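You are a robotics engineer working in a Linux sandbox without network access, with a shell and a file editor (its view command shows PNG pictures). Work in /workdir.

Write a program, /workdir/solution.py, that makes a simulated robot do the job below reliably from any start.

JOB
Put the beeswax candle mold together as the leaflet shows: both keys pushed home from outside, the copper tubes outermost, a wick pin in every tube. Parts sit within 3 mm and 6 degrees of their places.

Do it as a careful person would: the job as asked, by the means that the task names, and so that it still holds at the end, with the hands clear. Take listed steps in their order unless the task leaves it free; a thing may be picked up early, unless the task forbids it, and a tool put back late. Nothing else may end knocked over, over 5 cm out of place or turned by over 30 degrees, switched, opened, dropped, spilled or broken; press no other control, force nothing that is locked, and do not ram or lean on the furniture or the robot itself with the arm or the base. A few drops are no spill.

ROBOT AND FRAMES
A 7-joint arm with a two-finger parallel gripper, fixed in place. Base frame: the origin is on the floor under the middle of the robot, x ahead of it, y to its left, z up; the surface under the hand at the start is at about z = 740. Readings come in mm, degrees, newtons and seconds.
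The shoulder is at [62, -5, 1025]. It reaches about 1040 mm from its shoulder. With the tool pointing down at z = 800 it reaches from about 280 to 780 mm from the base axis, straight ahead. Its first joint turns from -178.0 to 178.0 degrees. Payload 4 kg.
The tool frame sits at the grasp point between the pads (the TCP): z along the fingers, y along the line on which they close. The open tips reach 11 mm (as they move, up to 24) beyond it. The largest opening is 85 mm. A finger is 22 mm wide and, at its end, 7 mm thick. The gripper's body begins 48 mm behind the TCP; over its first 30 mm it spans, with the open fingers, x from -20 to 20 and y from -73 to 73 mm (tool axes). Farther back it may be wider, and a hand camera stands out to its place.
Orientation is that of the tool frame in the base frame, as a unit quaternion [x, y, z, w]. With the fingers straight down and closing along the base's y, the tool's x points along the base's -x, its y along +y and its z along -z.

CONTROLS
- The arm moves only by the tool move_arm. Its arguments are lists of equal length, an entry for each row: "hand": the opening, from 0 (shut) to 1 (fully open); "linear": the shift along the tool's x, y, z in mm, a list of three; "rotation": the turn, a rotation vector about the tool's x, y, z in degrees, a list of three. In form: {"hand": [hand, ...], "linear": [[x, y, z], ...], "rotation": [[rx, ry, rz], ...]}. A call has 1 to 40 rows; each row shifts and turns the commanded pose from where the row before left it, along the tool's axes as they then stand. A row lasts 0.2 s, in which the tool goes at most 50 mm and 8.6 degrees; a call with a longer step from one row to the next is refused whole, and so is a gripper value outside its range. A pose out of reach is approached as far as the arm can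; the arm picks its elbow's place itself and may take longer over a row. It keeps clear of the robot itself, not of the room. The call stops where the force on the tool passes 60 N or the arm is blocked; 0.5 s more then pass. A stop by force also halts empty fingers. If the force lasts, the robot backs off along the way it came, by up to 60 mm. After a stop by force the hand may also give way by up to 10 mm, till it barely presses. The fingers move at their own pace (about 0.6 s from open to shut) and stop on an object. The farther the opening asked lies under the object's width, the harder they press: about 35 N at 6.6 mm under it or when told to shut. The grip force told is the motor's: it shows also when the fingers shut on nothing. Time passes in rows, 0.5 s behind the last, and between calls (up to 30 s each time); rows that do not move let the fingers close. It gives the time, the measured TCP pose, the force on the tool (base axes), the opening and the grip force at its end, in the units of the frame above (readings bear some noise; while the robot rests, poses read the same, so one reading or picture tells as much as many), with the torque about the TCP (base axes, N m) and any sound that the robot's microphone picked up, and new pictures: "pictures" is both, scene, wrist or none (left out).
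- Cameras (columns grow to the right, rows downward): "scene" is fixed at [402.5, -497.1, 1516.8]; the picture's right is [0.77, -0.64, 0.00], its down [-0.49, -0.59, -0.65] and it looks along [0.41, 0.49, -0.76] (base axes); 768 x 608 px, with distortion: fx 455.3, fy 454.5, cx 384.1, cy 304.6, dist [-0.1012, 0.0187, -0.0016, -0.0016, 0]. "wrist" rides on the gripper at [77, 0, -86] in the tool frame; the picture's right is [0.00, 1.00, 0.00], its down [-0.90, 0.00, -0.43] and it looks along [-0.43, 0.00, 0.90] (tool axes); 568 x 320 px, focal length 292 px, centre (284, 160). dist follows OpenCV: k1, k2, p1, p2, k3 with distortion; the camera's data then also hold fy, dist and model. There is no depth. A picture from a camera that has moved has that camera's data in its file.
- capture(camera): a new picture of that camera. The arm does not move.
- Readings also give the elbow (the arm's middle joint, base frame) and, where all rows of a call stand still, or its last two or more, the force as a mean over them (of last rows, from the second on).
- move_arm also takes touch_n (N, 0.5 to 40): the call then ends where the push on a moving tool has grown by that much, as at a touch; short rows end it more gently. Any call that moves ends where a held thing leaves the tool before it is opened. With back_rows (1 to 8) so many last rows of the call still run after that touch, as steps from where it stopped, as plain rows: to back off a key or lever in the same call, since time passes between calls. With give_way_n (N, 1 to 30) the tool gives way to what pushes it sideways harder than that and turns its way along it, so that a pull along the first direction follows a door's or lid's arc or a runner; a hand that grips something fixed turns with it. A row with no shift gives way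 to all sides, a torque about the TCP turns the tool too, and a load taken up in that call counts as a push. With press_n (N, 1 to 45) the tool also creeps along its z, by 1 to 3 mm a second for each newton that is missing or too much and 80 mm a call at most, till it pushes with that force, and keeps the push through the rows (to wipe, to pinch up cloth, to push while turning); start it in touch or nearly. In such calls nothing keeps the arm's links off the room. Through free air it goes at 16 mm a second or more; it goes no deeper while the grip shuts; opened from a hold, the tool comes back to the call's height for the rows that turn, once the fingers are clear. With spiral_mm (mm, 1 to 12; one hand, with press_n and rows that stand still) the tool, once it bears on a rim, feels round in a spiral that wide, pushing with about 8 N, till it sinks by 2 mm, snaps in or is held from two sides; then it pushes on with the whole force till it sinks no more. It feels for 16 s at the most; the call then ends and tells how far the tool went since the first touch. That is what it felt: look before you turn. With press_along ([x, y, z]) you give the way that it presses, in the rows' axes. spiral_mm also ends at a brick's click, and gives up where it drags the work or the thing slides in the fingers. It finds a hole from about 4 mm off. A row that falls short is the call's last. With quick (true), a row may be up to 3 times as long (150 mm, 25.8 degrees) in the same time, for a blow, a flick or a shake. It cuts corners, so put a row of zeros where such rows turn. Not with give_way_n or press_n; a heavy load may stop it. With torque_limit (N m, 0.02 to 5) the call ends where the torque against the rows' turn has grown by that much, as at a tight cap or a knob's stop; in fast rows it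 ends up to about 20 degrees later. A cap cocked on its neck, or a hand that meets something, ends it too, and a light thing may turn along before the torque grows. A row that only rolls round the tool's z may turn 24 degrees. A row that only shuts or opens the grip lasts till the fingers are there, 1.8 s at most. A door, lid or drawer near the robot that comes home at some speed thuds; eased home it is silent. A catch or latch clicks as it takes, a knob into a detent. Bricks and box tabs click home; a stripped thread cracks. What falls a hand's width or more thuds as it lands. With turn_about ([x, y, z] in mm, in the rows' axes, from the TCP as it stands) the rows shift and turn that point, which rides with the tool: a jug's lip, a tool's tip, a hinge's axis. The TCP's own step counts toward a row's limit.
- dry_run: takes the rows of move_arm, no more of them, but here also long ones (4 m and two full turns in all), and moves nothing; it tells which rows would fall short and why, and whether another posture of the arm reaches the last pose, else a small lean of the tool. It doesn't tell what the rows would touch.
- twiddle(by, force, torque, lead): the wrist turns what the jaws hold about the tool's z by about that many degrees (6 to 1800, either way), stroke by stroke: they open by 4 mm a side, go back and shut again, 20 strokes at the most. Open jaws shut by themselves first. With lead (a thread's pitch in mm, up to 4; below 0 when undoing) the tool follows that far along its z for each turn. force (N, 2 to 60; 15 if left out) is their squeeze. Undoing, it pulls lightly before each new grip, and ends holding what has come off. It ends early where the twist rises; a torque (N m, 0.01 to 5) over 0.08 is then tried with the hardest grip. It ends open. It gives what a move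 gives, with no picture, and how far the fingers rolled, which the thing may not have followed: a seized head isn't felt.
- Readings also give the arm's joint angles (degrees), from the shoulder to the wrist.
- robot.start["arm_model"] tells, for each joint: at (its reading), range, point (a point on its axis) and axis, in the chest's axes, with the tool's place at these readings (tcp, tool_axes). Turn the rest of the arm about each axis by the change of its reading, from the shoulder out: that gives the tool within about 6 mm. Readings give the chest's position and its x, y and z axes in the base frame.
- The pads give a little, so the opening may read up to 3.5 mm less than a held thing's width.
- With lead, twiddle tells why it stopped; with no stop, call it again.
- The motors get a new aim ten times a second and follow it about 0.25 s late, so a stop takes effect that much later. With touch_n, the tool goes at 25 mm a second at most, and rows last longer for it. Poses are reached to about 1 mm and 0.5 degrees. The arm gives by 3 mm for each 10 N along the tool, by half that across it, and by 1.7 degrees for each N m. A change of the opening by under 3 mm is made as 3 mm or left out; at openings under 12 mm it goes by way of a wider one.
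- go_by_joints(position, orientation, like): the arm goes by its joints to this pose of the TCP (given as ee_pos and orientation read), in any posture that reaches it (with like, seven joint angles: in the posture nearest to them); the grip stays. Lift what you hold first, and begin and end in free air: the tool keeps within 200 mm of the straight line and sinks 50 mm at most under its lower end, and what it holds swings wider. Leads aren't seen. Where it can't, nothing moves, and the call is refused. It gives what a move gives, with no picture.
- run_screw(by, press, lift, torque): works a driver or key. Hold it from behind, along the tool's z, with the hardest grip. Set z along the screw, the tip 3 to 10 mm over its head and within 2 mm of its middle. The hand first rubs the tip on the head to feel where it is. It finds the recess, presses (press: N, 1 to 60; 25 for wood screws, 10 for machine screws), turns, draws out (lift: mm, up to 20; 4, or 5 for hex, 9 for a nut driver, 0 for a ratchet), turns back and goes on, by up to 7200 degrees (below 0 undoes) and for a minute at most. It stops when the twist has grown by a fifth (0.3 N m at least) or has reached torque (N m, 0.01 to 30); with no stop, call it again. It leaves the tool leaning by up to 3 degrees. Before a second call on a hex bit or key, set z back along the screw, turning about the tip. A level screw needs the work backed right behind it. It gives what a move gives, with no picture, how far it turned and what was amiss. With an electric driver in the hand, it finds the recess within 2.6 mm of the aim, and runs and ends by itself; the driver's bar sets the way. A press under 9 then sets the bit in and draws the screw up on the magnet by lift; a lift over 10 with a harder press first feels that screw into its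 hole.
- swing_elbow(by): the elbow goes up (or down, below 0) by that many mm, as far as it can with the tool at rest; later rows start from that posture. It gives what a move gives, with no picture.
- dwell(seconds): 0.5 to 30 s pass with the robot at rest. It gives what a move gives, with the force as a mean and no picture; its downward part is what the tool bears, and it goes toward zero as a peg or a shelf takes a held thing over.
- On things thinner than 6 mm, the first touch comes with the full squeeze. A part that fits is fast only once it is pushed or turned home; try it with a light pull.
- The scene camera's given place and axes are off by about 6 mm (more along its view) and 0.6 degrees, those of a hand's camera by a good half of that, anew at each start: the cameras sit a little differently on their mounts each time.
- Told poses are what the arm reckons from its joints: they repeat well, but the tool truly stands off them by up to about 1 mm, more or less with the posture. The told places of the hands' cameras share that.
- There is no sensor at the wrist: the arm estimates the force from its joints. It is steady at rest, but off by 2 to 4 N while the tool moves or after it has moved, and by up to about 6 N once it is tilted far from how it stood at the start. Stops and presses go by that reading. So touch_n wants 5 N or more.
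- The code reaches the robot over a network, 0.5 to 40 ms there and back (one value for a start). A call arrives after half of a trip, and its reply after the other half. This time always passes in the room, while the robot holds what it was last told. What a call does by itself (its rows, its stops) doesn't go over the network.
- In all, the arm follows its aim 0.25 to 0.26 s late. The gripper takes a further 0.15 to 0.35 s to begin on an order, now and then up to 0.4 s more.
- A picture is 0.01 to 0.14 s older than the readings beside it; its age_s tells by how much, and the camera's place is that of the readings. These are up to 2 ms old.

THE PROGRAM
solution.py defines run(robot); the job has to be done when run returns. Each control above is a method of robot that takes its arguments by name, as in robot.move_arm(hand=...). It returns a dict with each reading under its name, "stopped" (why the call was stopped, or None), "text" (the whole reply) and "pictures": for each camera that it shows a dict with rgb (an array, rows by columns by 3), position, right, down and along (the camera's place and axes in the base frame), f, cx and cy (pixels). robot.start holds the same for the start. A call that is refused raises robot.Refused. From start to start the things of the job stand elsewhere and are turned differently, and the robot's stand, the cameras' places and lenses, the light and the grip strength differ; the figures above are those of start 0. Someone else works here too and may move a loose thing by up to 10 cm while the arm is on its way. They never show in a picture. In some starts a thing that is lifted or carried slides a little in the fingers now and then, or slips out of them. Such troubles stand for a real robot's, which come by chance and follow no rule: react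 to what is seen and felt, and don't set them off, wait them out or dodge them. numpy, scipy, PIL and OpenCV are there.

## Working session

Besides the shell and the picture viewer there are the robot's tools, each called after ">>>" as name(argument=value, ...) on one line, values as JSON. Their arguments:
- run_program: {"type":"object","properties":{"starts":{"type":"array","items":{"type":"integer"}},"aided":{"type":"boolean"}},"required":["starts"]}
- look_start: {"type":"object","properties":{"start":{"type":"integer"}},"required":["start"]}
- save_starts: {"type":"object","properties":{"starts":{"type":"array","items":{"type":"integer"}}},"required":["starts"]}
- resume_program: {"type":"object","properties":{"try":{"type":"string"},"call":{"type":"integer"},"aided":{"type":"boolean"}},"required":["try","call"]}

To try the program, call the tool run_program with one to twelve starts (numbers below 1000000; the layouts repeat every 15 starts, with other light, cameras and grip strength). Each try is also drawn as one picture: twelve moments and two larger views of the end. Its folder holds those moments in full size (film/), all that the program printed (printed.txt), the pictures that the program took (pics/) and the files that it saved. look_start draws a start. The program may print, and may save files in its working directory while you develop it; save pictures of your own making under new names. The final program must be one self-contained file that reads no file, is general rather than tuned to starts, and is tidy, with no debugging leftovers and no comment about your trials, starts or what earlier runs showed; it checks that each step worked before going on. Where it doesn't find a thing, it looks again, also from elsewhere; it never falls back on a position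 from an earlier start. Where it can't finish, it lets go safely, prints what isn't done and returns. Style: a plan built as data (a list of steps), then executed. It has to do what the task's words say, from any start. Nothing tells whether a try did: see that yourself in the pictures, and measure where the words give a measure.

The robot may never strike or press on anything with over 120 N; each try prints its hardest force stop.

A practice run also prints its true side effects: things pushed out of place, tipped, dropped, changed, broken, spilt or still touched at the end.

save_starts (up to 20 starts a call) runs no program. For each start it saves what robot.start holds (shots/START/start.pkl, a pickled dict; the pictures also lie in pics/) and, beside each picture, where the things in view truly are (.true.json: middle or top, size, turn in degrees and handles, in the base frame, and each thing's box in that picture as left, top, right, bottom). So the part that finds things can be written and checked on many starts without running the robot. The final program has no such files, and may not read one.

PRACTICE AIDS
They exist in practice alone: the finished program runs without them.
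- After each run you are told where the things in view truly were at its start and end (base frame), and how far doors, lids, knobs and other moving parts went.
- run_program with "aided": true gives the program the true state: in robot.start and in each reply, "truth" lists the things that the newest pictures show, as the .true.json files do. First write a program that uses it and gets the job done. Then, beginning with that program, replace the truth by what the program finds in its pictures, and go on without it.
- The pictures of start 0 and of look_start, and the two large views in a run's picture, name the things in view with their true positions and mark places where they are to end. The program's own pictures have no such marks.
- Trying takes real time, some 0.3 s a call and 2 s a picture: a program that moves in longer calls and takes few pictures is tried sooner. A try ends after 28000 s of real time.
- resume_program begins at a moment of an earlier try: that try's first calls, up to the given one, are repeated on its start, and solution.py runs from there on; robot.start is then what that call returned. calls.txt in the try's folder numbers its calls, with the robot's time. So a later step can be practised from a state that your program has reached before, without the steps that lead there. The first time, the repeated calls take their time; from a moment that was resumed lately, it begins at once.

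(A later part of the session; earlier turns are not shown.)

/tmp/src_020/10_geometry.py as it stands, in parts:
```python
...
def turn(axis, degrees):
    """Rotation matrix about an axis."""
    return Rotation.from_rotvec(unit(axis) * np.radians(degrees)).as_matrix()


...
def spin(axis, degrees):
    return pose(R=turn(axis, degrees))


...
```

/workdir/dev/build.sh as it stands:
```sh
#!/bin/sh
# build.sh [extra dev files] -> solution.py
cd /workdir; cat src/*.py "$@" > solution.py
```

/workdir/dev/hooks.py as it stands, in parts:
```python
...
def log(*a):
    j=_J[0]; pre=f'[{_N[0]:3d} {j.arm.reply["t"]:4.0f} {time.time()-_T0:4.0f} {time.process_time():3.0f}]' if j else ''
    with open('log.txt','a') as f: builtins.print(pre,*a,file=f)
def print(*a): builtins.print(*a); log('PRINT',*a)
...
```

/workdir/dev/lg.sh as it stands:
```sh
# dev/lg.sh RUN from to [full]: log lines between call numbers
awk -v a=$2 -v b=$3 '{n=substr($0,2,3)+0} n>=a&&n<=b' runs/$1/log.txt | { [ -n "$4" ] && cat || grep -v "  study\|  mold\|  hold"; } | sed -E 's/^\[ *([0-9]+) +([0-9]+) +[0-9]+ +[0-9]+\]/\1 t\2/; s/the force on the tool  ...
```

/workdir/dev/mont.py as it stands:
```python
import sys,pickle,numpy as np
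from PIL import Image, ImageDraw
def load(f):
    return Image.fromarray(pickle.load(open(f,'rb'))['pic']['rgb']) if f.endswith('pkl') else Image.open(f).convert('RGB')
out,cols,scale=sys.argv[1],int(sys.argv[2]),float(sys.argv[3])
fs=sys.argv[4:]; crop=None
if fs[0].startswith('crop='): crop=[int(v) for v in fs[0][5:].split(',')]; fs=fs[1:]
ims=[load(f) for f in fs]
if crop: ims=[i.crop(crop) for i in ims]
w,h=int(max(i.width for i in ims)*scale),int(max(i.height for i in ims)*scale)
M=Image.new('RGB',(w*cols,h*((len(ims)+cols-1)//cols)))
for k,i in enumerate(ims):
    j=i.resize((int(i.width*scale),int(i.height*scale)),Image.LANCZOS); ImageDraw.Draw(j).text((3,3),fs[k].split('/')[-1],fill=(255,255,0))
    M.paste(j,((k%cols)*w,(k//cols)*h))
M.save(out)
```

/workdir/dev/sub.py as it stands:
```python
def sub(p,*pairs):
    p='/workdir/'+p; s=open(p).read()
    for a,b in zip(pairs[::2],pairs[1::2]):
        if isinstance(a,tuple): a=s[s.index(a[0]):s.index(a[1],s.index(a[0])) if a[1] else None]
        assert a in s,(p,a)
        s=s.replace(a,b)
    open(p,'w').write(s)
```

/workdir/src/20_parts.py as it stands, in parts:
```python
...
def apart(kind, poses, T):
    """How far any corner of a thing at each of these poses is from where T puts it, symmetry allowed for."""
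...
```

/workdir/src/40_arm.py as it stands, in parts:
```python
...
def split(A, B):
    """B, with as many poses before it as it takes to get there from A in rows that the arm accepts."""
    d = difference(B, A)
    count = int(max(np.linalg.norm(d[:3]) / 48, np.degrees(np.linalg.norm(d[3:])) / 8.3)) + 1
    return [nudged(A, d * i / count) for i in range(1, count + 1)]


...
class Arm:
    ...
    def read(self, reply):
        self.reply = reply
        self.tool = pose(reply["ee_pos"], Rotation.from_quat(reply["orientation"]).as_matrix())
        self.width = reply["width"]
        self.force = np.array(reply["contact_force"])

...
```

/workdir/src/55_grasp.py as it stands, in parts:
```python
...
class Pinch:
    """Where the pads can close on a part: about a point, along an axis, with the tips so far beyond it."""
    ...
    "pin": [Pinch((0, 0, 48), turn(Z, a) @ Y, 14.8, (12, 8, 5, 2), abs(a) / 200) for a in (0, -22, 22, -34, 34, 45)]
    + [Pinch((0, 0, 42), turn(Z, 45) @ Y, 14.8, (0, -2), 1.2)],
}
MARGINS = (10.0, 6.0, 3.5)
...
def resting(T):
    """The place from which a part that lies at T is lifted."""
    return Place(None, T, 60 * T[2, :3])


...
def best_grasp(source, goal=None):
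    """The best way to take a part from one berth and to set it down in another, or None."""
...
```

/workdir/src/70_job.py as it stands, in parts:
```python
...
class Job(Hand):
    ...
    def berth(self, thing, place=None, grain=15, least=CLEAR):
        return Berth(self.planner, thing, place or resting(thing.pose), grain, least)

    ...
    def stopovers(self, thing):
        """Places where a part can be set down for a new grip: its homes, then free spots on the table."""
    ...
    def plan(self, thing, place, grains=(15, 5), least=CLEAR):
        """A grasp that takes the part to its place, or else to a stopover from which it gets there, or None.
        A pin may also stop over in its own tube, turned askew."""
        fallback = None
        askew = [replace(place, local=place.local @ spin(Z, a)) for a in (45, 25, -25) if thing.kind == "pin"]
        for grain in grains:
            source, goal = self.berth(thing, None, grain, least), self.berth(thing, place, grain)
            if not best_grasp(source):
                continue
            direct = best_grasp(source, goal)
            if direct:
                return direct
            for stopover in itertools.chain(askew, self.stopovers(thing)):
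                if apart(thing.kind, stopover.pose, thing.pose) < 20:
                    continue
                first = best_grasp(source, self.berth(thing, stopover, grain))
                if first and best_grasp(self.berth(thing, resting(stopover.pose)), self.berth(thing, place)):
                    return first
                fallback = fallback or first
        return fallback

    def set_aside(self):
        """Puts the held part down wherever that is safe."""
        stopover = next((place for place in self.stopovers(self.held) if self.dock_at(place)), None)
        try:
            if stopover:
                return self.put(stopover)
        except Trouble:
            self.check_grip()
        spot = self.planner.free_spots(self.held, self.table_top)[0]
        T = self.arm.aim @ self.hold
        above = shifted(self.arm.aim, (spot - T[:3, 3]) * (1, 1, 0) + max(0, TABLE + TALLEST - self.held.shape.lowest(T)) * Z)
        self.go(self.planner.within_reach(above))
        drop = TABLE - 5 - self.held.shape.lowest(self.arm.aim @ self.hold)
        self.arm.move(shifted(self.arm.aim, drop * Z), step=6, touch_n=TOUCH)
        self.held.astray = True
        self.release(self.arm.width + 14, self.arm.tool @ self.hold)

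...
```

View /workdir/v/a.png

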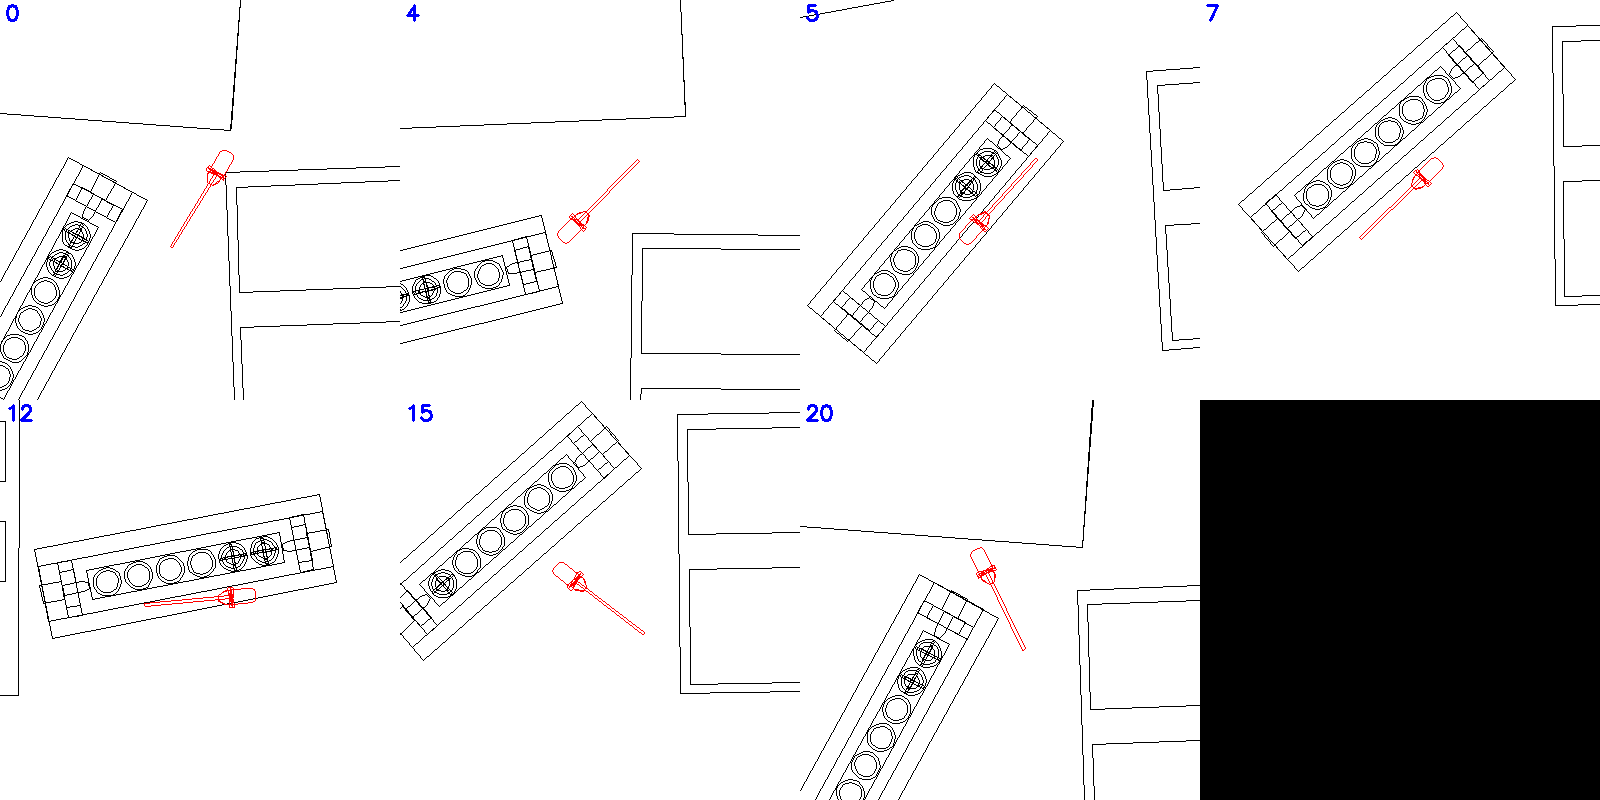

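```bash
cd /workdir; python - <<'E'
exec(open('dev/sub.py').read())
sub('src/55_grasp.py','''14.8, (0, -2), 1.2)],''','''14.8, (0, -2), 1.2)]
    + [Pinch((0, 0, z), turn(Z, a) @ Y, 3.1, (6,), 6 - z / 30) for z in (2, -20, -40) for a in (45, 20, 70)],''')
E
python dev/t18.py 0 4 5 7 > /tmp/a.txt & python dev/t18.py 11 15 20 19; wait; cat /tmp/a.txt
```

```text
11 017_start54/s369_wickpin6.pkl [array([ 752., -165.,  755.]), array([ 0.9, -0.4, -0.1]), 0, (18, 'leaflet'), 'table(105)', 'table(105)', 'table(105)', 'table(105)', 'table(105)'] 436
15 020_start85/s255_wickpin3.pkl [array([ 490., -101.,  755.]), array([ 0.6,  0.8, -0.1]), 0, (16, 'base'), 'table(105)', 'direct(75)'] 4
20 020_start79/s450_wickpin3.pkl [array([610., 113., 755.]), array([ 0.9,  0.4, -0.1]), 0, (7, 'base'), 'table(105)', 'direct(60)'] 4
19 018_start68/s359_wickpin5.pkl [array([508.,  57., 779.]), array([-0.2, -1. , -0.1]), 24, (0, 'base'), 'push', 'table(90)', 'direct(60)'] 43
0 020_start79/s450_wickpin3.pkl [array([593.,  61., 755.]), array([ 0.8, -0.5, -0.1]), 0, (1, 'rack'), 'table(90)', 'direct(60)'] 6
4 020_start77/s408_wickpin5.pkl [array([709.,   4., 755.]), array([-0.7,  0.7, -0.1]), 0, (11, 'base'), 'table(105)', 'direct(75)'] 5
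5 020_start75/s264_wickpin3.pkl [array([615.,  67., 779.]), array([-0.7,  0.7, -0.1]), 24, (0, 'base'), 'push', 'table(105)', 'direct(60)'] 131
7 020_start85/s225_wickpin1.pkl [array([502., -26., 755.]), array([ 0.7, -0.7, -0.1]), 0, (1, 'base'), 'table(90)', 'direct(75)'] 4
```

```bash
cd /workdir; python - <<'E'
exec(open('dev/sub.py').read())
sub('src/70_job.py',('''        fallback = None
        askew''','''    def set_aside'''),'''        askew = [replace(place, local=place.local @ spin(Z, a)) for a in (45, 25, -25) if thing.kind == "pin"]
        onward, fallback = [self.berth(thing, goal) for goal in (place, *askew)], None
        for grain in grains:
            source = self.berth(thing, None, grain, least)
            if not best_grasp(source):
                continue
            direct = best_grasp(source, self.berth(thing, place, grain))
            if direct:
                return direct
            for stopover in itertools.chain(askew, self.stopovers(thing)):
                if apart(thing.kind, stopover.pose, thing.pose) < 20:
                    continue
                first, there = best_grasp(source, self.berth(thing, stopover, grain)), self.berth(thing, resting(stopover.pose))
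                if first and any(best_grasp(there, goal) for goal in onward):
                    return first
                fallback = fallback or first
        return fallback

''')
E
python dev/t18.py 11 9 26 27 29 30 31 > /tmp/a.txt & timeout 500 python dev/t10.py 0 75 76 77 79 85; wait; cat /tmp/a.txt
```

```text
start 75 ok 25 s
start 76 ok 20 s
start 77 ok 91 s 
  tube 5        28s PUSH [ 383. -160.  751.] [  3. -70.   0.] 18s 
  tube 5        26s [ 386. -229.  751.] cost 1.9 at (0, 0, -26) tilt 3/4 room 19/24 -> None
start 79 ok 30 s
start 85 ok 96 s 
  tube 5        32s PUSH [ 700. -343.  751.] [  2. -30.   0.] 29s 
  tube 5        35s [ 702. -373.  751.] cost 2.0 at (0, 0, 47) tilt 18/19 room 13/26 -> None
11 017_start54/s369_wickpin6.pkl [array([ 752., -165.,  755.]), array([ 0.9, -0.4, -0.1]), 0, (18, 'leaflet'), 'table(105)', 'askew(60)', 'direct(0)'] 12
9 018_start65/s343_wickpin5.pkl [array([440.,  66., 755.]), array([ 0.9,  0.4, -0.1]), 0, (25, 'base'), 'table(105)', 'askew(75)', 'direct(0)'] 11
26 020_start79/s733_wickpin6.pkl [array([419., 125., 755.]), array([-1. , -0. , -0.1]), 0, (25, 'base'), 'table(90)', 'direct(60)'] 7
27 017_start51/s220_wickpin1.pkl [array([504., -11., 755.]), array([-0.8, -0.6, -0.1]), 0, (14, 'base'), 'direct(75)'] 1
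29 020_start85/s283_wickpin5.pkl [array([ 609., -169.,  755.]), array([ 1. ,  0.1, -0.1]), 0, (4, 'rack'), 'push', 'table(90)', 'direct(60)'] 32
30 017_start52/s287_wickpin3.pkl [array([526., -22., 813.]), array([ 0.7, -0.7, -0.1]), 58, (0, 'rack'), 'direct(60)'] 0
31 020_start75/s304_wickpin6.pkl [array([595.,  35., 755.]), array([ 0.6, -0.8, -0.1]), 0, (13, 'base'), 'table(90)', 'askew(60)', 'direct(0)'] 10
```

```bash
cd /workdir; sh dev/build.sh dev/hooks.py; python -c "import ast;ast.parse(open('solution.py').read())"; tail -3 solution.py | cut -c1-80
```

```text
        self.move_mold(self.one('base').pose)
        if any(s.stage>5 for s in self.done): self.done[[s for s in PLAN if s.ac
    Bench.survey=_resumed
```

>>> run_program(starts=[78,86,87,89,91])

```text
start 78: the program ran to its end; ended at 983 s after 340 calls; force stops 0; side effects: none; picture: runs/021_start78/film.png
truly, at the start (base frame, mm): mold base middle [585.0, 217.0, 752.0], turned -14.0 degrees; sealing strip middle [575.0, 477.0, 758.0], turned 0.0 degrees; mold end middle [530.0, 413.0, 816.0], turned -90.0 degrees; locking key middle [382.0, 465.0, 758.0], turned -127.0 degrees; mold end middle [630.0, 413.0, 816.0], turned -90.0 degrees; locking key middle [471.0, 337.0, 750.0], turned 64.0 degrees; mold top middle [558.0, 635.0, 747.0], turned -2.0 degrees; copper tube middle [430.0, -126.0, 802.0], turned -94.0 degrees; wick pin middle [581.0, -68.0, 803.0], turned -94.0 degrees; pewter tube middle [618.0, -3.0, 751.0], turned -105.0 degrees; wick pin middle [576.0, -138.0, 803.0], turned -94.0 degrees; pewter tube middle [425.0, -196.0, 802.0], turned -94.0 degrees; wick pin middle [571.0, -208.0, 803.0], turned -94.0 degrees; pewter tube middle [495.0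, -131.0, 802.0], turned -94.0 degrees; wick pin middle [645.0, -73.0, 803.0], turned -94.0 degrees; pewter tube middle [490.0, -200.0, 802.0], turned -94.0 degrees
truly, at the end (base frame, mm): mold base middle [585.0, 217.0, 752.0], turned -14.0 degrees; sealing strip middle [586.0, 216.0, 764.0], turned -14.0 degrees; mold end middle [700.0, 189.0, 814.0], turned -14.0 degrees; locking key middle [706.0, 187.0, 863.0], turned -14.0 degrees; mold end middle [471.0, 245.0, 814.0], turned 166.0 degrees; locking key middle [466.0, 246.0, 863.0], turned 166.0 degrees; mold top middle [586.0, 217.0, 846.0], turned -14.0 degrees; copper tube middle [664.0, 197.0, 813.0], turned -60.0 degrees; wick pin middle [664.0, 197.0, 834.0], turned -104.0 degrees; pewter tube middle [539.0, 228.0, 813.0], turned 159.0 degrees; wick pin middle [632.0, 204.0, 834.0], turned -105.0 degrees; pewter tube middle [633.0, 205.0, 813.0], turned -51.0 degrees; wick pin middle [602.0, 212.0, 834.0], turned -104.0 degrees; pewter tube middle [601.0, 213.0, 813.0], turned -64.0 degrees; wick pin middle [570.0, 220.0, 834.0], turned -106.0 degrees; pewter tube middle [570.0, 220.0, 813.0], turned -49.0 degrees
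The mold is assembled.

start 86: the program ran to its end; ended at 930 s after 312 calls; force stops 0; side effects: none; picture: runs/021_start86/film.png
truly, at the start (base frame, mm): mold base middle [465.0, 114.0, 752.0], turned 93.0 degrees; sealing strip middle [525.0, 427.0, 758.0], turned 0.0 degrees; mold end middle [480.0, 363.0, 816.0], turned -90.0 degrees; locking key middle [371.0, 425.0, 758.0], turned 0.0 degrees; mold end middle [580.0, 363.0, 816.0], turned -90.0 degrees; locking key middle [565.0, 302.0, 750.0], turned 165.0 degrees; mold top middle [494.0, 549.0, 758.0], turned 156.0 degrees; copper tube middle [380.0, -195.0, 802.0], turned -90.0 degrees; wick pin middle [526.0, -127.0, 803.0], turned -90.0 degrees; pewter tube middle [345.0, -34.0, 751.0], turned 8.0 degrees; wick pin middle [526.0, -197.0, 803.0], turned -90.0 degrees; pewter tube middle [380.0, -265.0, 802.0], turned -90.0 degrees; wick pin middle [526.0, -267.0, 803.0], turned -90.0 degrees; pewter tube middle [677.0, -265.0, 751.0], turned 152.0 degrees; wick pin middle [591.0, -127.0, 803.0], turned -90.0 degrees; pewter tube middle [445.0, -265.0, 802.0], turned -90.0 degrees
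truly, at the end (base frame, mm): mold base middle [465.0, 114.0, 752.0], turned 93.0 degrees; mold end middle [471.0, -3.0, 814.0], turned -87.0 degrees; locking key middle [472.0, -9.0, 863.0], turned -87.0 degrees; mold end middle [459.0, 232.0, 814.0], turned -87.0 degrees; locking key middle [459.0, 238.0, 863.0], turned 93.0 degrees; mold top middle [465.0, 115.0, 846.0], turned -87.0 degrees; copper tube middle [469.0, 34.0, 813.0], turned -105.0 degrees; wick pin middle [469.0, 34.0, 834.0], turned 3.0 degrees; pewter tube middle [465.0, 130.0, 813.0], turned -147.0 degrees; wick pin middle [468.0, 66.0, 834.0], turned 2.0 degrees; pewter tube middle [467.0, 66.0, 813.0], turned 7.0 degrees; wick pin middle [467.0, 98.0, 834.0], turned 3.0 degrees; pewter tube middle [462.0, 162.0, 813.0], turned -118.0 degrees; wick pin middle [466.0, 130.0, 834.0], turned 2.0 degrees; pewter tube middle [466.0, 98.0, 813.0], turned 4.0 degrees; wick pin middle [462.0, 161.0, 834.0], turned 2.0 degrees
The mold is assembled.

start 87: the program ran to its end; ended at 1028 s after 345 calls; force stops 0; side effects: none; picture: runs/021_start87/film.png
truly, at the start (base frame, mm): mold base middle [537.0, 40.0, 752.0], turned 35.0 degrees; sealing strip middle [575.0, 377.0, 758.0], turned 0.0 degrees; mold end middle [530.0, 313.0, 816.0], turned -90.0 degrees; locking key middle [421.0, 375.0, 758.0], turned 0.0 degrees; mold end middle [630.0, 313.0, 816.0], turned -90.0 degrees; locking key middle [617.0, 245.0, 750.0], turned -18.0 degrees; mold top middle [543.0, 537.0, 756.0], turned 50.0 degrees; copper tube middle [464.0, -246.0, 802.0], turned -90.0 degrees; wick pin middle [610.0, -178.0, 803.0], turned -90.0 degrees; pewter tube middle [463.0,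 -387.0, 751.0], turned 80.0 degrees; wick pin middle [611.0, -248.0, 803.0], turned -90.0 degrees; pewter tube middle [464.0, -316.0, 802.0], turned -90.0 degrees; wick pin middle [610.0, -318.0, 803.0], turned -90.0 degrees; pewter tube middle [756.0, -308.0, 751.0], turned -43.0 degrees; wick pin middle [675.0, -178.0, 803.0], turned -90.0 degrees; pewter tube middle [564.0, -281.0, 802.0], turned 147.0 degrees
truly, at the end (base frame, mm): mold base middle [538.0, 40.0, 752.0], turned 35.0 degrees; sealing strip middle [538.0, 40.0, 764.0], turned 35.0 degrees; mold end middle [635.0, 108.0, 814.0], turned -145.0 degrees; locking key middle [640.0, 111.0, 863.0], turned 35.0 degrees; mold end middle [441.0, -27.0, 814.0], turned -145.0 degrees; locking key middle [437.0, -31.0, 863.0], turned -145.0 degrees; mold top middle [538.0, 40.0, 846.0], turned 35.0 degrees; copper tube middle [604.0, 86.0, 813.0], turned -56.0 degrees; wick pin middle [604.0, 86.0, 834.0], turned -55.0 degrees; pewter tube middle [525.0, 31.0, 813.0], turned 155.0 degrees; wick pin middle [577.0, 67.0, 834.0], turned -54.0 degrees; pewter tube middle [577.0, 68.0, 813.0], turned -36.0 degrees; wick pin middle [550.0, 49.0, 834.0], turned -54.0 degrees; pewter tube middle [499.0, 13.0, 813.0], turned 33.0 degrees; wick pin middle [525.0, 30.0, 834.0], turned -56.0 degrees; pewter tube middle [551.0, 49.0, 813.0], turned 179.0 degrees
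The mold is assembled.

start 89: the program ran to its end; ended at 1054 s after 346 calls; force stops 0; side effects: none; picture: runs/021_start89/film.png
truly, at the start (base frame, mm): mold base middle [568.0, 159.0, 752.0], turned -165.0 degrees; sealing strip middle [575.0, 477.0, 758.0], turned 0.0 degrees; mold end middle [530.0, 413.0, 816.0], turned -90.0 degrees; locking key middle [421.0, 475.0, 758.0], turned 0.0 degrees; mold end middle [630.0, 413.0, 816.0], turned -90.0 degrees; locking key middle [546.0, 332.0, 750.0], turned 133.0 degrees; mold top middle [498.0, 572.0, 764.0], turned 5.0 degrees; copper tube middle [430.0, -145.0, 802.0], turned -90.0 degrees; wick pin middle [576.0, -77.0, 803.0], turned -90.0 degrees; pewter tube middle [428.0, -15.0, 751.0], turned -74.0 degrees; wick pin middle [576.0, -147.0, 803.0], turned -90.0 degrees; pewter tube middle [430.0, -215.0, 802.0], turned -90.0 degrees; wick pin middle [576.0, -217.0, 803.0], turned -90.0 degrees; pewter tube middle [538.0, -106.0, 759.0], turned 6.0 degrees; wick pin middle [640.0, -77.0, 803.0], turned -90.0 degrees; pewter tube middle [495.0, -215.0, 802.0], turned -90.0 degrees
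truly, at the end (base frame, mm): mold base middle [568.0, 159.0, 752.0], turned -165.0 degrees; sealing strip middle [568.0, 160.0, 764.0], turned 15.0 degrees; mold end middle [682.0, 190.0, 814.0], turned 15.0 degrees; locking key middle [687.0, 191.0, 863.0], turned 15.0 degrees; mold end middle [454.0, 129.0, 814.0], turned 15.0 degrees; locking key middle [448.0, 128.0, 863.0], turned -165.0 degrees; mold top middle [567.0, 159.0, 846.0], turned -165.0 degrees; copper tube middle [646.0, 180.0, 813.0], turned -57.0 degrees; wick pin middle [646.0, 180.0, 834.0], turned -76.0 degrees; pewter tube middle [553.0, 155.0, 813.0], turned -180.0 degrees; wick pin middle [615.0, 172.0, 834.0], turned -75.0 degrees; pewter tube middle [614.0, 171.0, 813.0], turned -43.0 degrees; wick pin middle [584.0, 164.0, 834.0], turned -75.0 degrees; pewter tube middle [522.0, 147.0, 813.0], turned 21.0 degrees; wick pin middle [553.0, 155.0, 834.0], turned -74.0 degrees; pewter tube middle [584.0, 164.0, 813.0], turned -44.0 degrees
tube 5: the pewter cannot be grasped where it is
tube 5: the pewter slipped out of the fingers
The mold is assembled.

start 91: the program ran to its end; ended at 1066 s after 369 calls; force stops 0; side effects: none; picture: runs/021_start91/film.png
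truly, at the start (base frame, mm): mold base middle [605.0, 203.0, 752.0], turned 17.0 degrees; sealing strip middle [625.0, 527.0, 758.0], turned 0.0 degrees; mold end middle [580.0, 463.0, 816.0], turned -90.0 degrees; locking key middle [502.0, 414.0, 750.0], turned 7.0 degrees; mold end middle [680.0, 463.0, 816.0], turned -90.0 degrees; locking key middle [570.0, 401.0, 750.0], turned -142.0 degrees; mold top middle [551.0, 619.0, 764.0], turned -14.0 degrees; copper tube middle [547.0, -93.0, 802.0], turned 115.0 degrees; wick pin middle [625.0, -26.0, 803.0], turned -90.0 degrees; pewter tube middle [465.0, 59.0, 751.0], turned -106.0 degrees; wick pin middle [625.0, -96.0, 803.0], turned -90.0 degrees; pewter tube middle [480.0, -165.0, 802.0], turned -90.0 degrees; wick pin middle [625.0, -166.0, 803.0], turned -90.0 degrees; pewter tube middle [759.0, -184.0, 751.0], turned -42.0 degrees; wick pin middle [690.0, -26.0, 803.0], turned -90.0 degrees; pewter tube middle [545.0, -165.0, 802.0], turned -90.0 degrees
truly, at the end (base frame, mm): mold base middle [603.0, 202.0, 752.0], turned 16.0 degrees; sealing strip middle [602.0, 202.0, 764.0], turned 16.0 degrees; mold end middle [489.0, 169.0, 814.0], turned 16.0 degrees; locking key middle [484.0, 168.0, 863.0], turned -164.0 degrees; mold end middle [716.0, 235.0, 814.0], turned 16.0 degrees; locking key middle [722.0, 238.0, 863.0], turned 16.0 degrees; mold top middle [602.0, 203.0, 846.0], turned 16.0 degrees; copper tube middle [526.0, 180.0, 813.0], turned 150.0 degrees; wick pin middle [527.0, 180.0, 834.0], turned -74.0 degrees; pewter tube middle [649.0, 216.0, 813.0], turned -179.0 degrees; wick pin middle [558.0, 190.0, 834.0], turned -74.0 degrees; pewter tube middle [557.0, 189.0, 813.0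], turned -52.0 degrees; wick pin middle [588.0, 200.0, 835.0], turned -75.0 degrees; pewter tube middle [618.0, 207.0, 813.0], turned 82.0 degrees; wick pin middle [619.0, 206.0, 834.0], turned -86.0 degrees; pewter tube middle [587.0, 199.0, 813.0], turned -51.0 degrees
key 1: not in its place any more
The mold is assembled.
```

```bash
cd /workdir; sh dev/lg.sh 021_start91 85 400 | grep -v "insert short -\|insert short 0\|locate.*moved [0-3]\.\|put cost\|grip err\|SEATED pewter\|SEATED copper" | cut -c1-150 | head -90
```

```text
93 t313 SEATED top 0.83 [0.6 0.7 0.2] 0.6 -0.1
93 t313 ===== key 1
95 t319 pick key cost 1.3 at (16.5, 0, 0) w18 tilt 1 open 38 room 28 to base [486.4 168.1 862.7]
114 t364   squeezed
117 t370 SEATED key 0.74 [-0.6  0.5 -0.3] 0.4 0.1
117 t370 ===== key 2
119 t377 pick key cost 0.4 at (16.5, 0, 0) w18 tilt 1 open 38 room 44 to None [500. 300. 750.]
130 t400 pick key cost 1.4 at (16.5, 0, 0) w18 tilt 14 open 38 room 31 to base [722.4 238.1 862.7]
144 t437    reply None | OOR: row 1 (row 1: joint 4 at its end (1 is at the shoulder); short by 7.0 mm and 0.0 degrees) F [ 1.2 -1.4  0.8] w 61.0
148 t447    reply None | OOR: row 3 (row 3: joint 4 at its end (1 is at the shoulder); short by 12.0 mm and 0.0 degrees) F [ 1.2 -1.4  0.2] w 55.9
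148 t447   squeezed
150 t452 SEATED key 0.77 [ 1.7  0.4 -0.3] 2.5 0.4
150 t452 ===== check of the keys
154 t462 NOT SEATED key 0.73 [-3.1 -0.9  0.4] 1.3 0.4
156 t468 NOT SEATED key 0.59 [-2.9 -1.2  0.5] 0.8 0.6
156 t468 PRINT key 1: not in its place any more
156 t468 SEATED key 0.81 [ 1.7  0.2 -0.3] 0.9 -0.8
156 t468 ===== key 1
165 t491   squeezed
167 t495 SEATED key 0.73 [-0.4  0.1 -0.1] 0.4 0.1
167 t495 ===== check of the keys
172 t506 SEATED key 0.78 [-0.2  0.1  0.6] 0.3 0.2
172 t506 SEATED key 0.77 [1.2 0.6 0.3] 0.8 -0.5
172 t506 ===== tube 1
174 t514 pick copper cost 0.3 at (0, 0, 47) w28.4 tilt 0 open 48 room 39 to base [525.2 180.  812.5]
186 t544 ===== tube 2
188 t552 pick pewter cost 0.3 at (0, 0, 47) w28.4 tilt 0 open 48 room 35 to base [556.2 188.6 812.5]
199 t582 ===== tube 3
201 t588 pick pewter cost 0.3 at (0, 0, 47) w28.4 tilt 0 open 48 room 41 to base [586.7 197.6 812.5]
212 t617 ===== tube 4
214 t630 pick pewter cost 6.2 at (0, 0, 47) w28.4 tilt 42 open 48 room 47 to base [617.6 206.8 812.5]
225 t667 ===== tube 5
227 t677 pick pewter cost 7.0 at (0, 0, 0) w20.4 tilt 26 open 40 room 0 to rack [ 479.5 -164.9  801.9]
232 t694 WOUND [31.8, 33.7, 15.3, 138.0, -29.0, -14.1, -6.9]
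242 t723 pick pewter cost 0.3 at (0, 0, 47) w28.4 tilt 1 open 48 room 34 to base [648.4 215.8 812.5]
253 t754 ===== tube 6
255 t763 pick copper cost 6.6 at (0, 0, 47) w28.4 tilt 49 open 48 room 20 to base [679.1 224.6 812.5]
268 t803 ===== wick pin 1
271 t813 pick pin cost 0.0 at (0, 0, 48) w14.8 tilt 0 open 35 room 47 to base [525.8 179.8 834.5]
278 t834   insert short 2.4 F [ 1.5 -0.7  5.2] [-0.1 -0.3 -2.4] [-0.1  0.2  0. ]
282 t842 SEATED pin 0.57 [ 0.5 -0.  -0.3] 0.0 0.2
282 t842 ===== wick pin 2
284 t848 pick pin cost 0.0 at (0, 0, 48) w14.8 tilt 0 open 35 room 48 to base [555.8 188.7 834.5]
295 t874 SEATED pin 0.62 [0.7 0.7 0.3] 0.0 -0.0
295 t874 ===== wick pin 3
297 t881 pick pin cost 0.1 at (0, 0, 48) w14.8 tilt 0 open 35 room 47 to base [586.5 197.7 834.5]
308 t907 SEATED pin 0.43 [ 0.3  0.5 -1.1] 0.0 -0.4
308 t907 ===== wick pin 4
310 t914 pick pin cost 0.0 at (0, 0, 48) w14.8 tilt 0 open 35 room 41 to base [617.  206.7 834.5]
321 t940 SEATED pin 0.59 [ 0.5 -0.4  0.2] 0.0 -0.2
321 t940 ===== wick pin 5
323 t947 pick pin cost 0.0 at (0, 0, 48) w14.8 tilt 0 open 35 room 39 to base [647.9 215.9 834.5]
335 t976 NOT SEATED pin 0.52 [ 0.3 -0.   3.5] 0.0 -0.2
337 t982 pick pin cost 0.0 at (0, 0, 48) w14.8 tilt 0 open 35 room 37 to base [649.1 216.2 834.5]
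344 t998   insert short 2.6 F [ 1.2 -1.7  4.3] [-0.   0.3 -2.6] [ 0.1 -0.   0. ]
348 t1006 SEATED pin 0.55 [-0.9 -0.3 -0.3] 0.0 0.1
348 t1006 ===== wick pin 6
350 t1013 pick pin cost 0.1 at (0, 0, 48) w14.8 tilt 0 open 35 room 37 to base [679.4 225.  834.5]
361 t1040 SEATED pin 0.59 [ 0.2  0.2 -0. ] 0.0 0.1
361 t1040 ===== last check
366 t1053 SEATED key 0.75 [-0.4  0.2  0.1] 0.5 0.2
366 t1053 SEATED key 0.8 [ 1.1  0.7 -0.2] 0.6 -0.5
368 t1063 SEATED pin 0.62 [0.2 0.1 0.3] 0.0 -0.0
368 t1063 SEATED pin 0.68 [0.6 0.7 0.1] 0.0 -0.4
368 t1063 SEATED pin 0.47 [0.6 0.9 2.3] 0.0 -0.3
368 t1063 SEATED pin 0.58 [ 0.4 -0.2 -0.4] 0.0 0.0
368 t1063 SEATED pin 0.69 [-0.2  0.3 -0.5] 0.0 -0.4
368 t1063 SEATED pin 0.66 [ 0.5  0.4 -0.5] 0.0 -0.5
369 t1066 PRINT The mold is assembled.
```

```bash
cd /workdir; grep -a -h "WOUND\|OOR\|out of reach\|NOT SEATED\|SHOVE\|SET ASIDE\|ROD" runs/021*/log.txt | cut -c1-170; python - <<'E'
import numpy as np,glob,re
np.set_printoptions(precision=1,suppress=True,linewidth=200)
for f in sorted(glob.glob('runs/021*/joints.txt')):
    a=np.loadtxt(f); d=a[:,7]-a[:,11]
    print(f[9:16],'q6 min',a[:,6].min(),'roll dev',np.percentile(np.abs(d),[50,90,99,100]),'q7 max',np.abs(a[:,7]).max(),'sag',np.percentile(a[:,12],[50,90,100]),'room min',a[:,13].min())
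E=[]
for f in glob.glob('runs/021*/log.txt'):
    for l in open(f):
        if 'grip err' in l: E.append([float(x) for x in re.findall(r'-?\d+\.\d*',l.split('grip err')[1])])
E=np.array(E); print(E.mean(0),E.std(0),np.abs(E).max(0))
E
grep -a -h -B6 "insert short" runs/021*/log.txt | grep -a -A4 "hold.*w 1[78]" | grep -a "insert short" | cut -c20-150
```

```text
[243  728  925 107] NOT SEATED copper 0.43 [ 1.4 -0.9  0.2] 0.8 0.1
[307  913 1180 176] NOT SEATED pewter 0.62 [ 2.4 -0.3  1. ] 2.2 -1.4
[309  924 1190 176] NOT SEATED pewter 0.61 [ 5.4 -1.3  1.6] 5.4 0.2
[218  668  856 114] WOUND [72.1, 42.1, 46.6, 139.7, 31.0, -16.9, -45.1]
[339 1004 1289 145] NOT SEATED pewter 0.51 [ 1.1 -0.4  8.8] 1.2 0.1
[341 1013 1297 146] NOT SEATED pewter 0.75 [ 1.9 -1.6  1.1] 1.5 -0.9
[212  668  996 252] SHOVE pewter [ 537.1 -106.3  759.6] [-1.7 30.   0. ] [ 0.2 -0.2 -1. ]
[343 1043 1447 286] NOT SEATED pewter 0.52 [-0.  -0.7 12.6] 0.8 -0.7
[144  437  568  77]    reply None | out of reach, approached as far as the arm can: row 1 (row 1: joint 4 at its end (1 is at the shoulder); short by 7.0 mm and 0.0 degre
[148  447  581  77]    reply None | out of reach, approached as far as the arm can: row 3 (row 3: joint 4 at its end (1 is at the shoulder); short by 12.0 mm and 0.0 degr
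[154  462  596  79] NOT SEATED key 0.73 [-3.1 -0.9  0.4] 1.3 0.4
[156  468  601  79] NOT SEATED key 0.59 [-2.9 -1.2  0.5] 0.8 0.6
[232  694  860 105] WOUND [31.8, 33.7, 15.3, 138.0, -29.0, -14.1, -6.9]
[335  976 1220 126] NOT SEATED pin 0.52 [ 0.3 -0.   3.5] 0.0 -0.2
[366 1053 1318 133] NOT SEATED copper 0.68 [2.3 1.3 0.7] 2.7 -1.2
start78 q6 min 20.0 roll dev [ 9.  19.  47.2 60. ] q7 max 154.0 sag [ 5. 23. 91.] room min -3.0
start86 q6 min 20.0 roll dev [  7.   23.   40.4 317. ] q7 max 144.0 sag [  3.  20. 100.] room min -1.0
start87 q6 min -22.0 roll dev [ 8.  20.  61.4 99. ] q7 max 149.0 sag [ 4. 21. 58.] room min 0.0
start89 q6 min 18.0 roll dev [ 7. 22. 34. 45.] q7 max 145.0 sag [ 2. 20. 47.] room min -1.0
start91 q6 min -18.0 roll dev [  7.   19.1  85.5 163. ] q7 max 138.0 sag [ 3. 19. 58.] room min -8.0
[ 0.  -0.  -0.1  0.  -0.   0.   0.1 -0.5  0.7] [0.2 0.2 0.3 0.1 0.1 0.1 1.5 1.2 1.3] [0.8 0.8 1.2 0.5 0.5 0.4 4.1 3.8 4.7]
   insert short -0.7 F [ 0.5 -1.4  0.1] [ 0.7 -0.3  0. ] [ 0.3  0.2 -0.3]
   insert short -1.1 F [0.3 2.2 1.6] [-1.1 -0.1 -0.2] [-0.1 -0.2 -0.1]
   insert short -0.1 F [ 0.1 -2.5  3.4] [-0.2 -0.8 -1.7] [ 0.1  0.  -0. ]
   insert short -0.6 F [-0.5  0.5 -0.8] [ 0.6 -0.5 -0.6] [ 0.   0.1 -0.2]
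   insert short -0.8 F [-1.  -0.1  4. ] [-0.9  0.  -1.6] [-0.1  0.2  0. ]
   insert short -1.3 F [-0.8 -0.9  1. ] [-1.3 -0.2 -0.5] [-0.   0.1  0. ]
   insert short -0.4 F [ 1.2  1.1 -0.3] [-0.5 -1.1 -0.4] [-0.   0.  -0.1]
   insert short -0.2 F [-1.2 -0.3 -0.7] [ 0.2 -0.7  0.1] [ 0.  -0.1  0.1]
   insert short -1.5 F [ 1.  -1.7 -0.1] [ 1.5 -0.2 -0.1] [-0.1 -0.2  0. ]
   insert short -0.6 F [ 0.2 -1.2  1.3] [ 0.1 -0.1  0.6] [ 0.  -0.2 -0.1]
   insert short 0.5 F [ 4.  -0.9  5.8] [ 0.7  0.7 -2. ] [ 0.   0.5 -0. ]
```

```bash
cd /workdir; cat src/35_find.py; sh dev/lg.sh 021_start91 308 322 full | cut -c1-150
```

```text
# ---------------------------------------------------------------- finding and fitting
# A "look" is a view together with its cover: the depth from which on other things hide what lies behind.

def stiffness(shift, tilt, axes=np.eye(3)):
    """How firmly a pose is believed, from its likely errors along (mm) and about (degrees) the axes."""
    spread = np.r_[np.broadcast_to(shift, 3), np.radians(np.broadcast_to(tilt, 3))]
    frame = np.kron(np.eye(2), axes)
    return frame @ np.diag(spread ** -2.0) @ frame.T


LEVEL = stiffness((20, 20, 0.5), (0.1, 0.1, 10))
LOOSE = stiffness(8, 12)
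SURE = {"pin": 0.45}
RANGE = 950.0


def fit(T, members, belief, reaches=(4, 3, 2, 1.5, 1.5), mount=None):
    """Moves a rigid group from T till its edges lie on those of the pictures. Each member is a shape, its pose
    in the group and its looks. With `mount`, the camera's place on the hand is corrected too."""
    expected = T
    for reach in reaches:
        normal, pull = np.zeros((12, 12)), np.zeros(12)
        normal[:6, :6], normal[6:, 6:] = belief, stiffness(4, 0.4) if mount else stiffness(1e-4, 1e-4)
        pull[:6] = belief @ difference(expected, T)
        if mount:
            pull[6:] = normal[6:, 6:] @ difference(np.eye(4), mount[0])
        for shape, place, looks in members:
            for view, cover in looks:
                points, offset, slope, contrast, _ = view.misfit(shape, T @ place, cover, reach)
                axes, eye = view.camera[:3, :3], view.camera[:3, 3]
                rates = np.hstack([slope, np.cross(points - T[:3, 3], slope),
                                   -slope @ axes, -np.cross(points - eye, slope) @ axes])
                weight = np.clip((contrast - 0.8) / 4, 0, 1) / (1 + (4 * offset / reach) ** 2)
                normal += rates.T @ (rates * weight[:, None])
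                pull += rates.T @ (weight * offset)
        change = np.linalg.solve(normal, pull)
        T = nudged(T, change[:6])
        if mount:
            mount[0] = nudged(mount[0], change[6:])
    return T


def fit_part(kind, T, looks, belief, reaches):
    """Fits a single part. A pin that is about upright stands in a hole, and is kept quite upright."""
    if kind == "pin" and angle(T[:3, 2], Z) < 12:
        T = flat(*(apply(T, KNOB) - KNOB), heading(T[:3, 0]))
        belief = belief + stiffness(FAR, (0.01, 0.01, 1))
    return fit(T, [(SHAPES[kind], np.eye(4), looks)], belief, reaches)


def colour_votes(shape, poses, view, cover):
    """For each pose, how many skin points show their own colour in the view, and how many are to be seen."""
    points, normals, materials = shape.skin
    votes = np.zeros((2, len(poses)))
    for material in sorted(set(materials) & set(COLOURS)):
        own = np.flatnonzero(materials == material)[:60]
        world = points[own] @ poses[:, :3, :3].mT + poses[:, None, :3, 3]
        facing = ((view.camera[:3, 3] - world) * (normals[own] @ poses[:, :3, :3].mT)).sum(-1) > 0
        seen, _, whole = view.seen(world, cover)
        votes += [(view.colour(material)[whole[..., 1], whole[..., 0]] * (seen & facing)).sum(1), (seen & facing).sum(1)]
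    return votes


def edge_votes(agreement, seen, groups, count):
    """As colour_votes, for edges: sums in groups of four ways to a pose, so that short edges count too."""
    total, number = (np.bincount(groups, w, 4 * count).reshape(count, 4) for w in (agreement * seen, seen))
    return np.array([(total / np.sqrt(number + 3)).sum(1), (number / np.sqrt(number + 3)).sum(1)])


def likeness(shape, poses, looks):
    """A quick measure of how well each of many poses explains the pictures."""
    points, tangents, n1, n2, crease = (column[::1 + len(shape.outline[0]) // 300] for column in shape.outline)
    colours, edges = np.zeros((2, 2, len(poses)))
    world, ahead = (p @ poses[:, :3, :3].mT + poses[:, None, :3, 3] for p in (points, points + tangents))
    for view, cover in looks:
        shown = view.may_show(poses[:, :3, 3], shape.radius)
        colours[:, shown] += colour_votes(shape, poses[shown], view, cover)
        eyes = np.einsum("ni,nij->nj", view.camera[:3, 3] - poses[:, :3, 3], poses[:, :3, :3])
        a, b = (eyes @ n.T > (points * n).sum(1) for n in (n1, n2))
        k, i = np.nonzero(((a != b) | (crease & a & b)) & shown[:, None])
        seen, pixels, whole = view.seen(world[k, i], cover)
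        ways = way(view.project(ahead[k, i])[0] - pixels, 8)
        edges += edge_votes(view.strokes[ways, whole[:, 1], whole[:, 0]] / 255, seen, 4 * k + ways // 2, len(poses))
    return edges[0] / (edges[1] + 5) * (0.2 + colours[0] / (colours[1] + 5))


def quality(shape, T, looks):
    """How well the pictures bear out the shape at this pose, from 0 to 1."""
    colours, edges = np.zeros((2, 2, 1))
    for view, cover in looks:
        colours += colour_votes(shape, T[None], view, cover)
        _, offset, _, contrast, ways = view.misfit(shape, T, cover, 2)
        edges += edge_votes(np.clip((contrast - 0.7) / 2, 0, 1) * np.exp(-(offset / 1.2) ** 2), np.ones(len(ways)), ways, 1)
    return (edges[0] / (edges[1] + 3) * np.minimum(1, 0.1 + 1.5 * colours[0] / (colours[1] + 1))).item()


def colour_map(material, points, looks):
    """How well the pictures agree on the material at each of these points; 0.3 where none shows it."""
    votes = np.zeros((2,) + points.shape[:-1], np.float32)
    for view, cover in looks:
        seen, _, whole = view.seen(points, cover)
        votes += [seen * view.colour(material)[whole[..., 1], whole[..., 0]], seen]
    return (votes[0] + 0.1) / (votes[1] + 0.33)


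def grid(low, high, cell):
    axes = [np.arange(a, b, cell) for a, b in zip(low[:2], high[:2])]
    return np.stack(np.meshgrid(*axes, [0.0], indexing="ij"), -1)[:, :, 0]


def guesses(kind, looks, area, floor):
    """Resting poses within an area (a Solid) at which the pictures show the thing's colours."""
    shape = SHAPES[kind]
    cell = float(np.clip(shape.radius / 18, 3.5, 8))
    border = int(shape.radius / cell) + 4
    ground = grid(area.corners.min(0) - border * cell, area.corners.max(0) + border * cell, cell)
    centres = ground[border:-border, border:-border]
    outside = area.distance(centres + floor * Z) > 0
    layer = lru_cache(maxsize=None)(lambda material, z: colour_map(material, ground + z * Z, looks))

    def correlate(points, materials):
        total = np.zeros(outside.shape, np.float32)
        for (x, y, z), material in zip(points, materials):
            i, j = round(x / cell) + border, round(y / cell) + border
            total += layer(material, 10 * round(z / 10))[i:i + total.shape[0], j:j + total.shape[1]]
        return total / len(points)

    found = []
    points, normals, materials = shape.skin
    shown = sorted(set(materials) & set(COLOURS))
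    for stance in STANCES.get(kind, [UPRIGHT]):
        height = floor - (shape.corners @ stance[2]).min()
        own = np.concatenate([np.flatnonzero((normals @ stance[2] > -0.1) & (materials == m))[:60 // len(shown)]
                              for m in shown])
        body = points[own] @ stance.T + height * Z
        halo = body + unit(body * (1, 1, 0) / (np.ptp(body, axis=0) + 1) ** 2) * np.ptp(body, axis=0)[:2].min()
        halo = np.clip(halo, body.min(0) - (9, 9, 0), body.max(0) + (9, 9, 0))
        is_round = kind in ROUND and abs(stance[2, 2]) > 0.99
        yaws = np.arange(0, 1 if is_round else 360, np.degrees(1.6 * cell / np.linalg.norm(body[:, :2], axis=1).max()))
        scores = np.array([correlate(body @ R.T, materials[own]) - 0.4 * correlate(halo[::2] @ R.T, materials[own[::2]]) - outside
                           for R in (turn(Z, yaw) for yaw in yaws)])
        peaks = np.argwhere((scores > 0.2) & (scores >= maximum_filter(scores, 3, mode="wrap")))
        found += [pose(centres[i, j] + height * Z, turn(Z, yaws[k]) @ stance)
                  for k, i, j in peaks[np.argsort(-scores[tuple(peaks.T)])[:400]]]
    return found


def best_apart(kind, scores, poses, count):
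    """The best poses, without those that nearly repeat a better one."""
    poses, kept = np.array(poses).reshape(-1, 4, 4)[np.argsort(-np.array(scores))], []
    while len(poses) and len(kept) < count:
        kept.append(poses[0])
        poses = poses[apart(kind, poses, poses[0]) > 8]
    return kept


def buried(shape, poses, bodies):
    """For each pose, the share of the shape that would be inside other bodies."""
    points = shape.skin[0][:40] @ poses[..., :3, :3].mT + poses[..., None, :3, 3]
    inside = np.zeros(points.shape[:-1], bool)
    for other, T in bodies:
        near = np.linalg.norm(points - T[:3, 3], axis=-1) < other.radius
        inside[near] |= other.distance(apply(inv(T), points[near])) < -1
    return inside.mean(-1)


def clash(kind, T, others):
    """Whether a thing at T would take the room of one of its kind at any of the other poses."""
    shape = SHAPES[kind]
    return any(apart(kind, T, U) < 20 or buried(shape, T, [(shape, U)]) > 0.05 for U in others)


def stirred(kind, poses, copies, random):
    """The poses, and copies of them that are shifted and turned a little at random."""
    corners, free = SHAPES[kind].corners, kind in STANCES
    lever = np.array([np.linalg.norm(np.cross(corners, axis), axis=1).max() for axis in (X, Y, Z)])
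    poses = np.repeat(np.reshape(poses, (-1, 4, 4)), copies, axis=0)
    steps = random.normal(size=(len(poses), 6)) * random.uniform(0.2, 1.3, (len(poses), 1))
    steps[::copies] = 0
    shifts = steps[:, :3] * (3 + 0.05 * free * np.ptp(corners, axis=0))
    poses[:, :3, 3] += np.einsum("nij,nj->ni", poses[:, :3, :3], shifts) * (1, 1, 0.7 * free)
    turns = steps[:, 3:] * np.minimum(5 / lever, 0.17) * (free, free, 1)
    poses[:, :3, :3] = poses[:, :3, :3] @ Rotation.from_rotvec(turns).as_matrix()
    return poses


def search(kind, looks, bodies, area, floors, count, hints=()):
    """Up to `count` things of a kind among known bodies, as pairs of quality and pose, best first."""
    shape, random = SHAPES[kind], np.random.default_rng(0)
    belief = stiffness((8, 8, 3), 10) if kind in STANCES else LEVEL
    queue = np.array([T for floor in floors for T in guesses(kind, looks, area, floor)]).reshape(-1, 4, 4)
    queue = queue[buried(shape, queue, bodies) < 0.5]
    queue = best_apart(kind, likeness(shape, queue, looks), queue, 300)
    taken = [T for other, T in bodies if other.radius == shape.radius]
    tried, found = [], []

    def consider(poses):
        for T in poses:
            near = [look for look in looks if look[0].may_show(T[:3, 3], shape.radius)]
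            T = fit_part(kind, T, near, belief, (6, 5, 4, 3, 2, 1.5))
            in_range = kind not in STANCES or np.linalg.norm(T[:2, 3]) < RANGE
            if in_range and shape.lowest(T) > TABLE - 6 and buried(shape, T, bodies) < 0.5:
                tried.append((quality(shape, T, near), T))
        found.clear()
        for score, T in sorted(tried, key=lambda pair: -pair[0]):
            if score > 0.25 and len(found) < count and not clash(kind, T, taken + [U for _, U in found]):
                found.append((score, T))

    consider(hints)
    for _ in range(2 + count):
        batch, queue = queue[:12], queue[12:]
        for _ in range(3):
            batch = stirred(kind, batch, 20, random)
            batch = batch[likeness(shape, batch, looks).reshape(-1, 20).argmax(1) + np.arange(0, len(batch), 20)]
        consider([*batch, *stirred(kind, [T for score, T in found if score < 0.78], 4, random)])
        sure = [T for score, T in found if score > SURE.get(kind, 0.66)]
        if len(sure) == count:
            break
        queue = [T for T in queue if not clash(kind, T, sure)]
    consider([T @ other for _, T in found for other in LOOKALIKES.get(kind, [])])
    return found


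def table_top(looks, height):
    """The table's outline, a little widened, as a tall Solid."""
    ground = grid((200, -800), (1050, 900), 10) + height * Z
    wood = np.uint8(colour_map("table", ground, looks) > 0.6)
    small, large = (ground[cv2.morphologyEx(wood, cv2.MORPH_OPEN, np.ones((n, n))) > 0] for n in (3, 7))
    if not len(large):
        raise Trouble("the table is not to be seen")
    points = small[np.abs(small[:, 1] - np.clip(small[:, 1], large[:, 1].min(), large[:, 1].max())) < 60]
    return Solid((points[:, None] + box(30, 30, 600)).reshape(-1, 3))
308 t907   mold 0.76 [-0.2 -0.3  0. ] [ 0.  0. -0.]
308 t907   study pin 0.43 [ 0.2  0.1 -1.1] [-0.  -0.  -0.4]
308 t907 SEATED pin 0.43 [ 0.3  0.5 -1.1] 0.0 -0.4
308 t907 ===== wick pin 4
310 t914   study pin 0.56 [-0.2  0.1 -0.6] [-0.  -0.  -0.1]
310 t914   study pin 0.59 [-0.2  0.2 -1.4] [-0.  -0.  -0.2]
310 t914 locate pin [690.  -27.  804.2] up [  0.  -0. 100.] moved 1.4 q 0.59
310 t914 pick pin cost 0.0 at (0, 0, 48) w14.8 tilt 0 open 35 room 41 to base [617.  206.7 834.5]
312 t918   study pin 0.47 [-0.5 -0.2  0. ] [-0. -0.  0.]
314 t922   grip err [-0.  -0.4  0.1] [-0. -0.  0.] F [ 2.8  0.1 -0.2]
315 t924   hold [26] [ 0.  -0.6  0. ] [ 0.5 -0.   0. ] w 14.8
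315 t924 put cost 0.1 tilt 1 open 35 early 0 room 42 on base
316 t928   hold [31] [0.  0.3 0. ] [-0.2 -0.   0. ] w 14.8
316 t928   mold 0.64 [-0.1  0.2  0. ] [0. 0. 0.]
317 t933   insert short 0.4 F [ 1.  -0.9  1.6] [ 0.3  0.5 -0.4] [-0.1  0.2 -0.1]
321 t940   mold 0.76 [ 0.3 -0.1  0. ] [ 0.  0. -0.]
321 t940   study pin 0.59 [ 0.8 -0.4  0.2] [ 0.   0.  -0.2]
321 t940 SEATED pin 0.59 [ 0.5 -0.4  0.2] 0.0 -0.2
321 t940 ===== wick pin 5
```

```bash
cd /workdir; P=runs/021_start91; python dev/mont.py v/a.png 4 1.5 crop=440,230,700,480 $P/o302_hold.jpg $P/o303_hold.jpg $P/o315_hold.jpg $P/o316_hold.jpg; ls $P/pics | tail -24 | grep png | tr '\n' ' '
```

```text
400_wrist.png 403_wrist.png 404_wrist.png 407_wrist.png 408_wrist.png 409_wrist.png 411_wrist.png 412_wrist.png 413_wrist.png 414_wrist.png 415_wrist.png 417_wrist.png 
```

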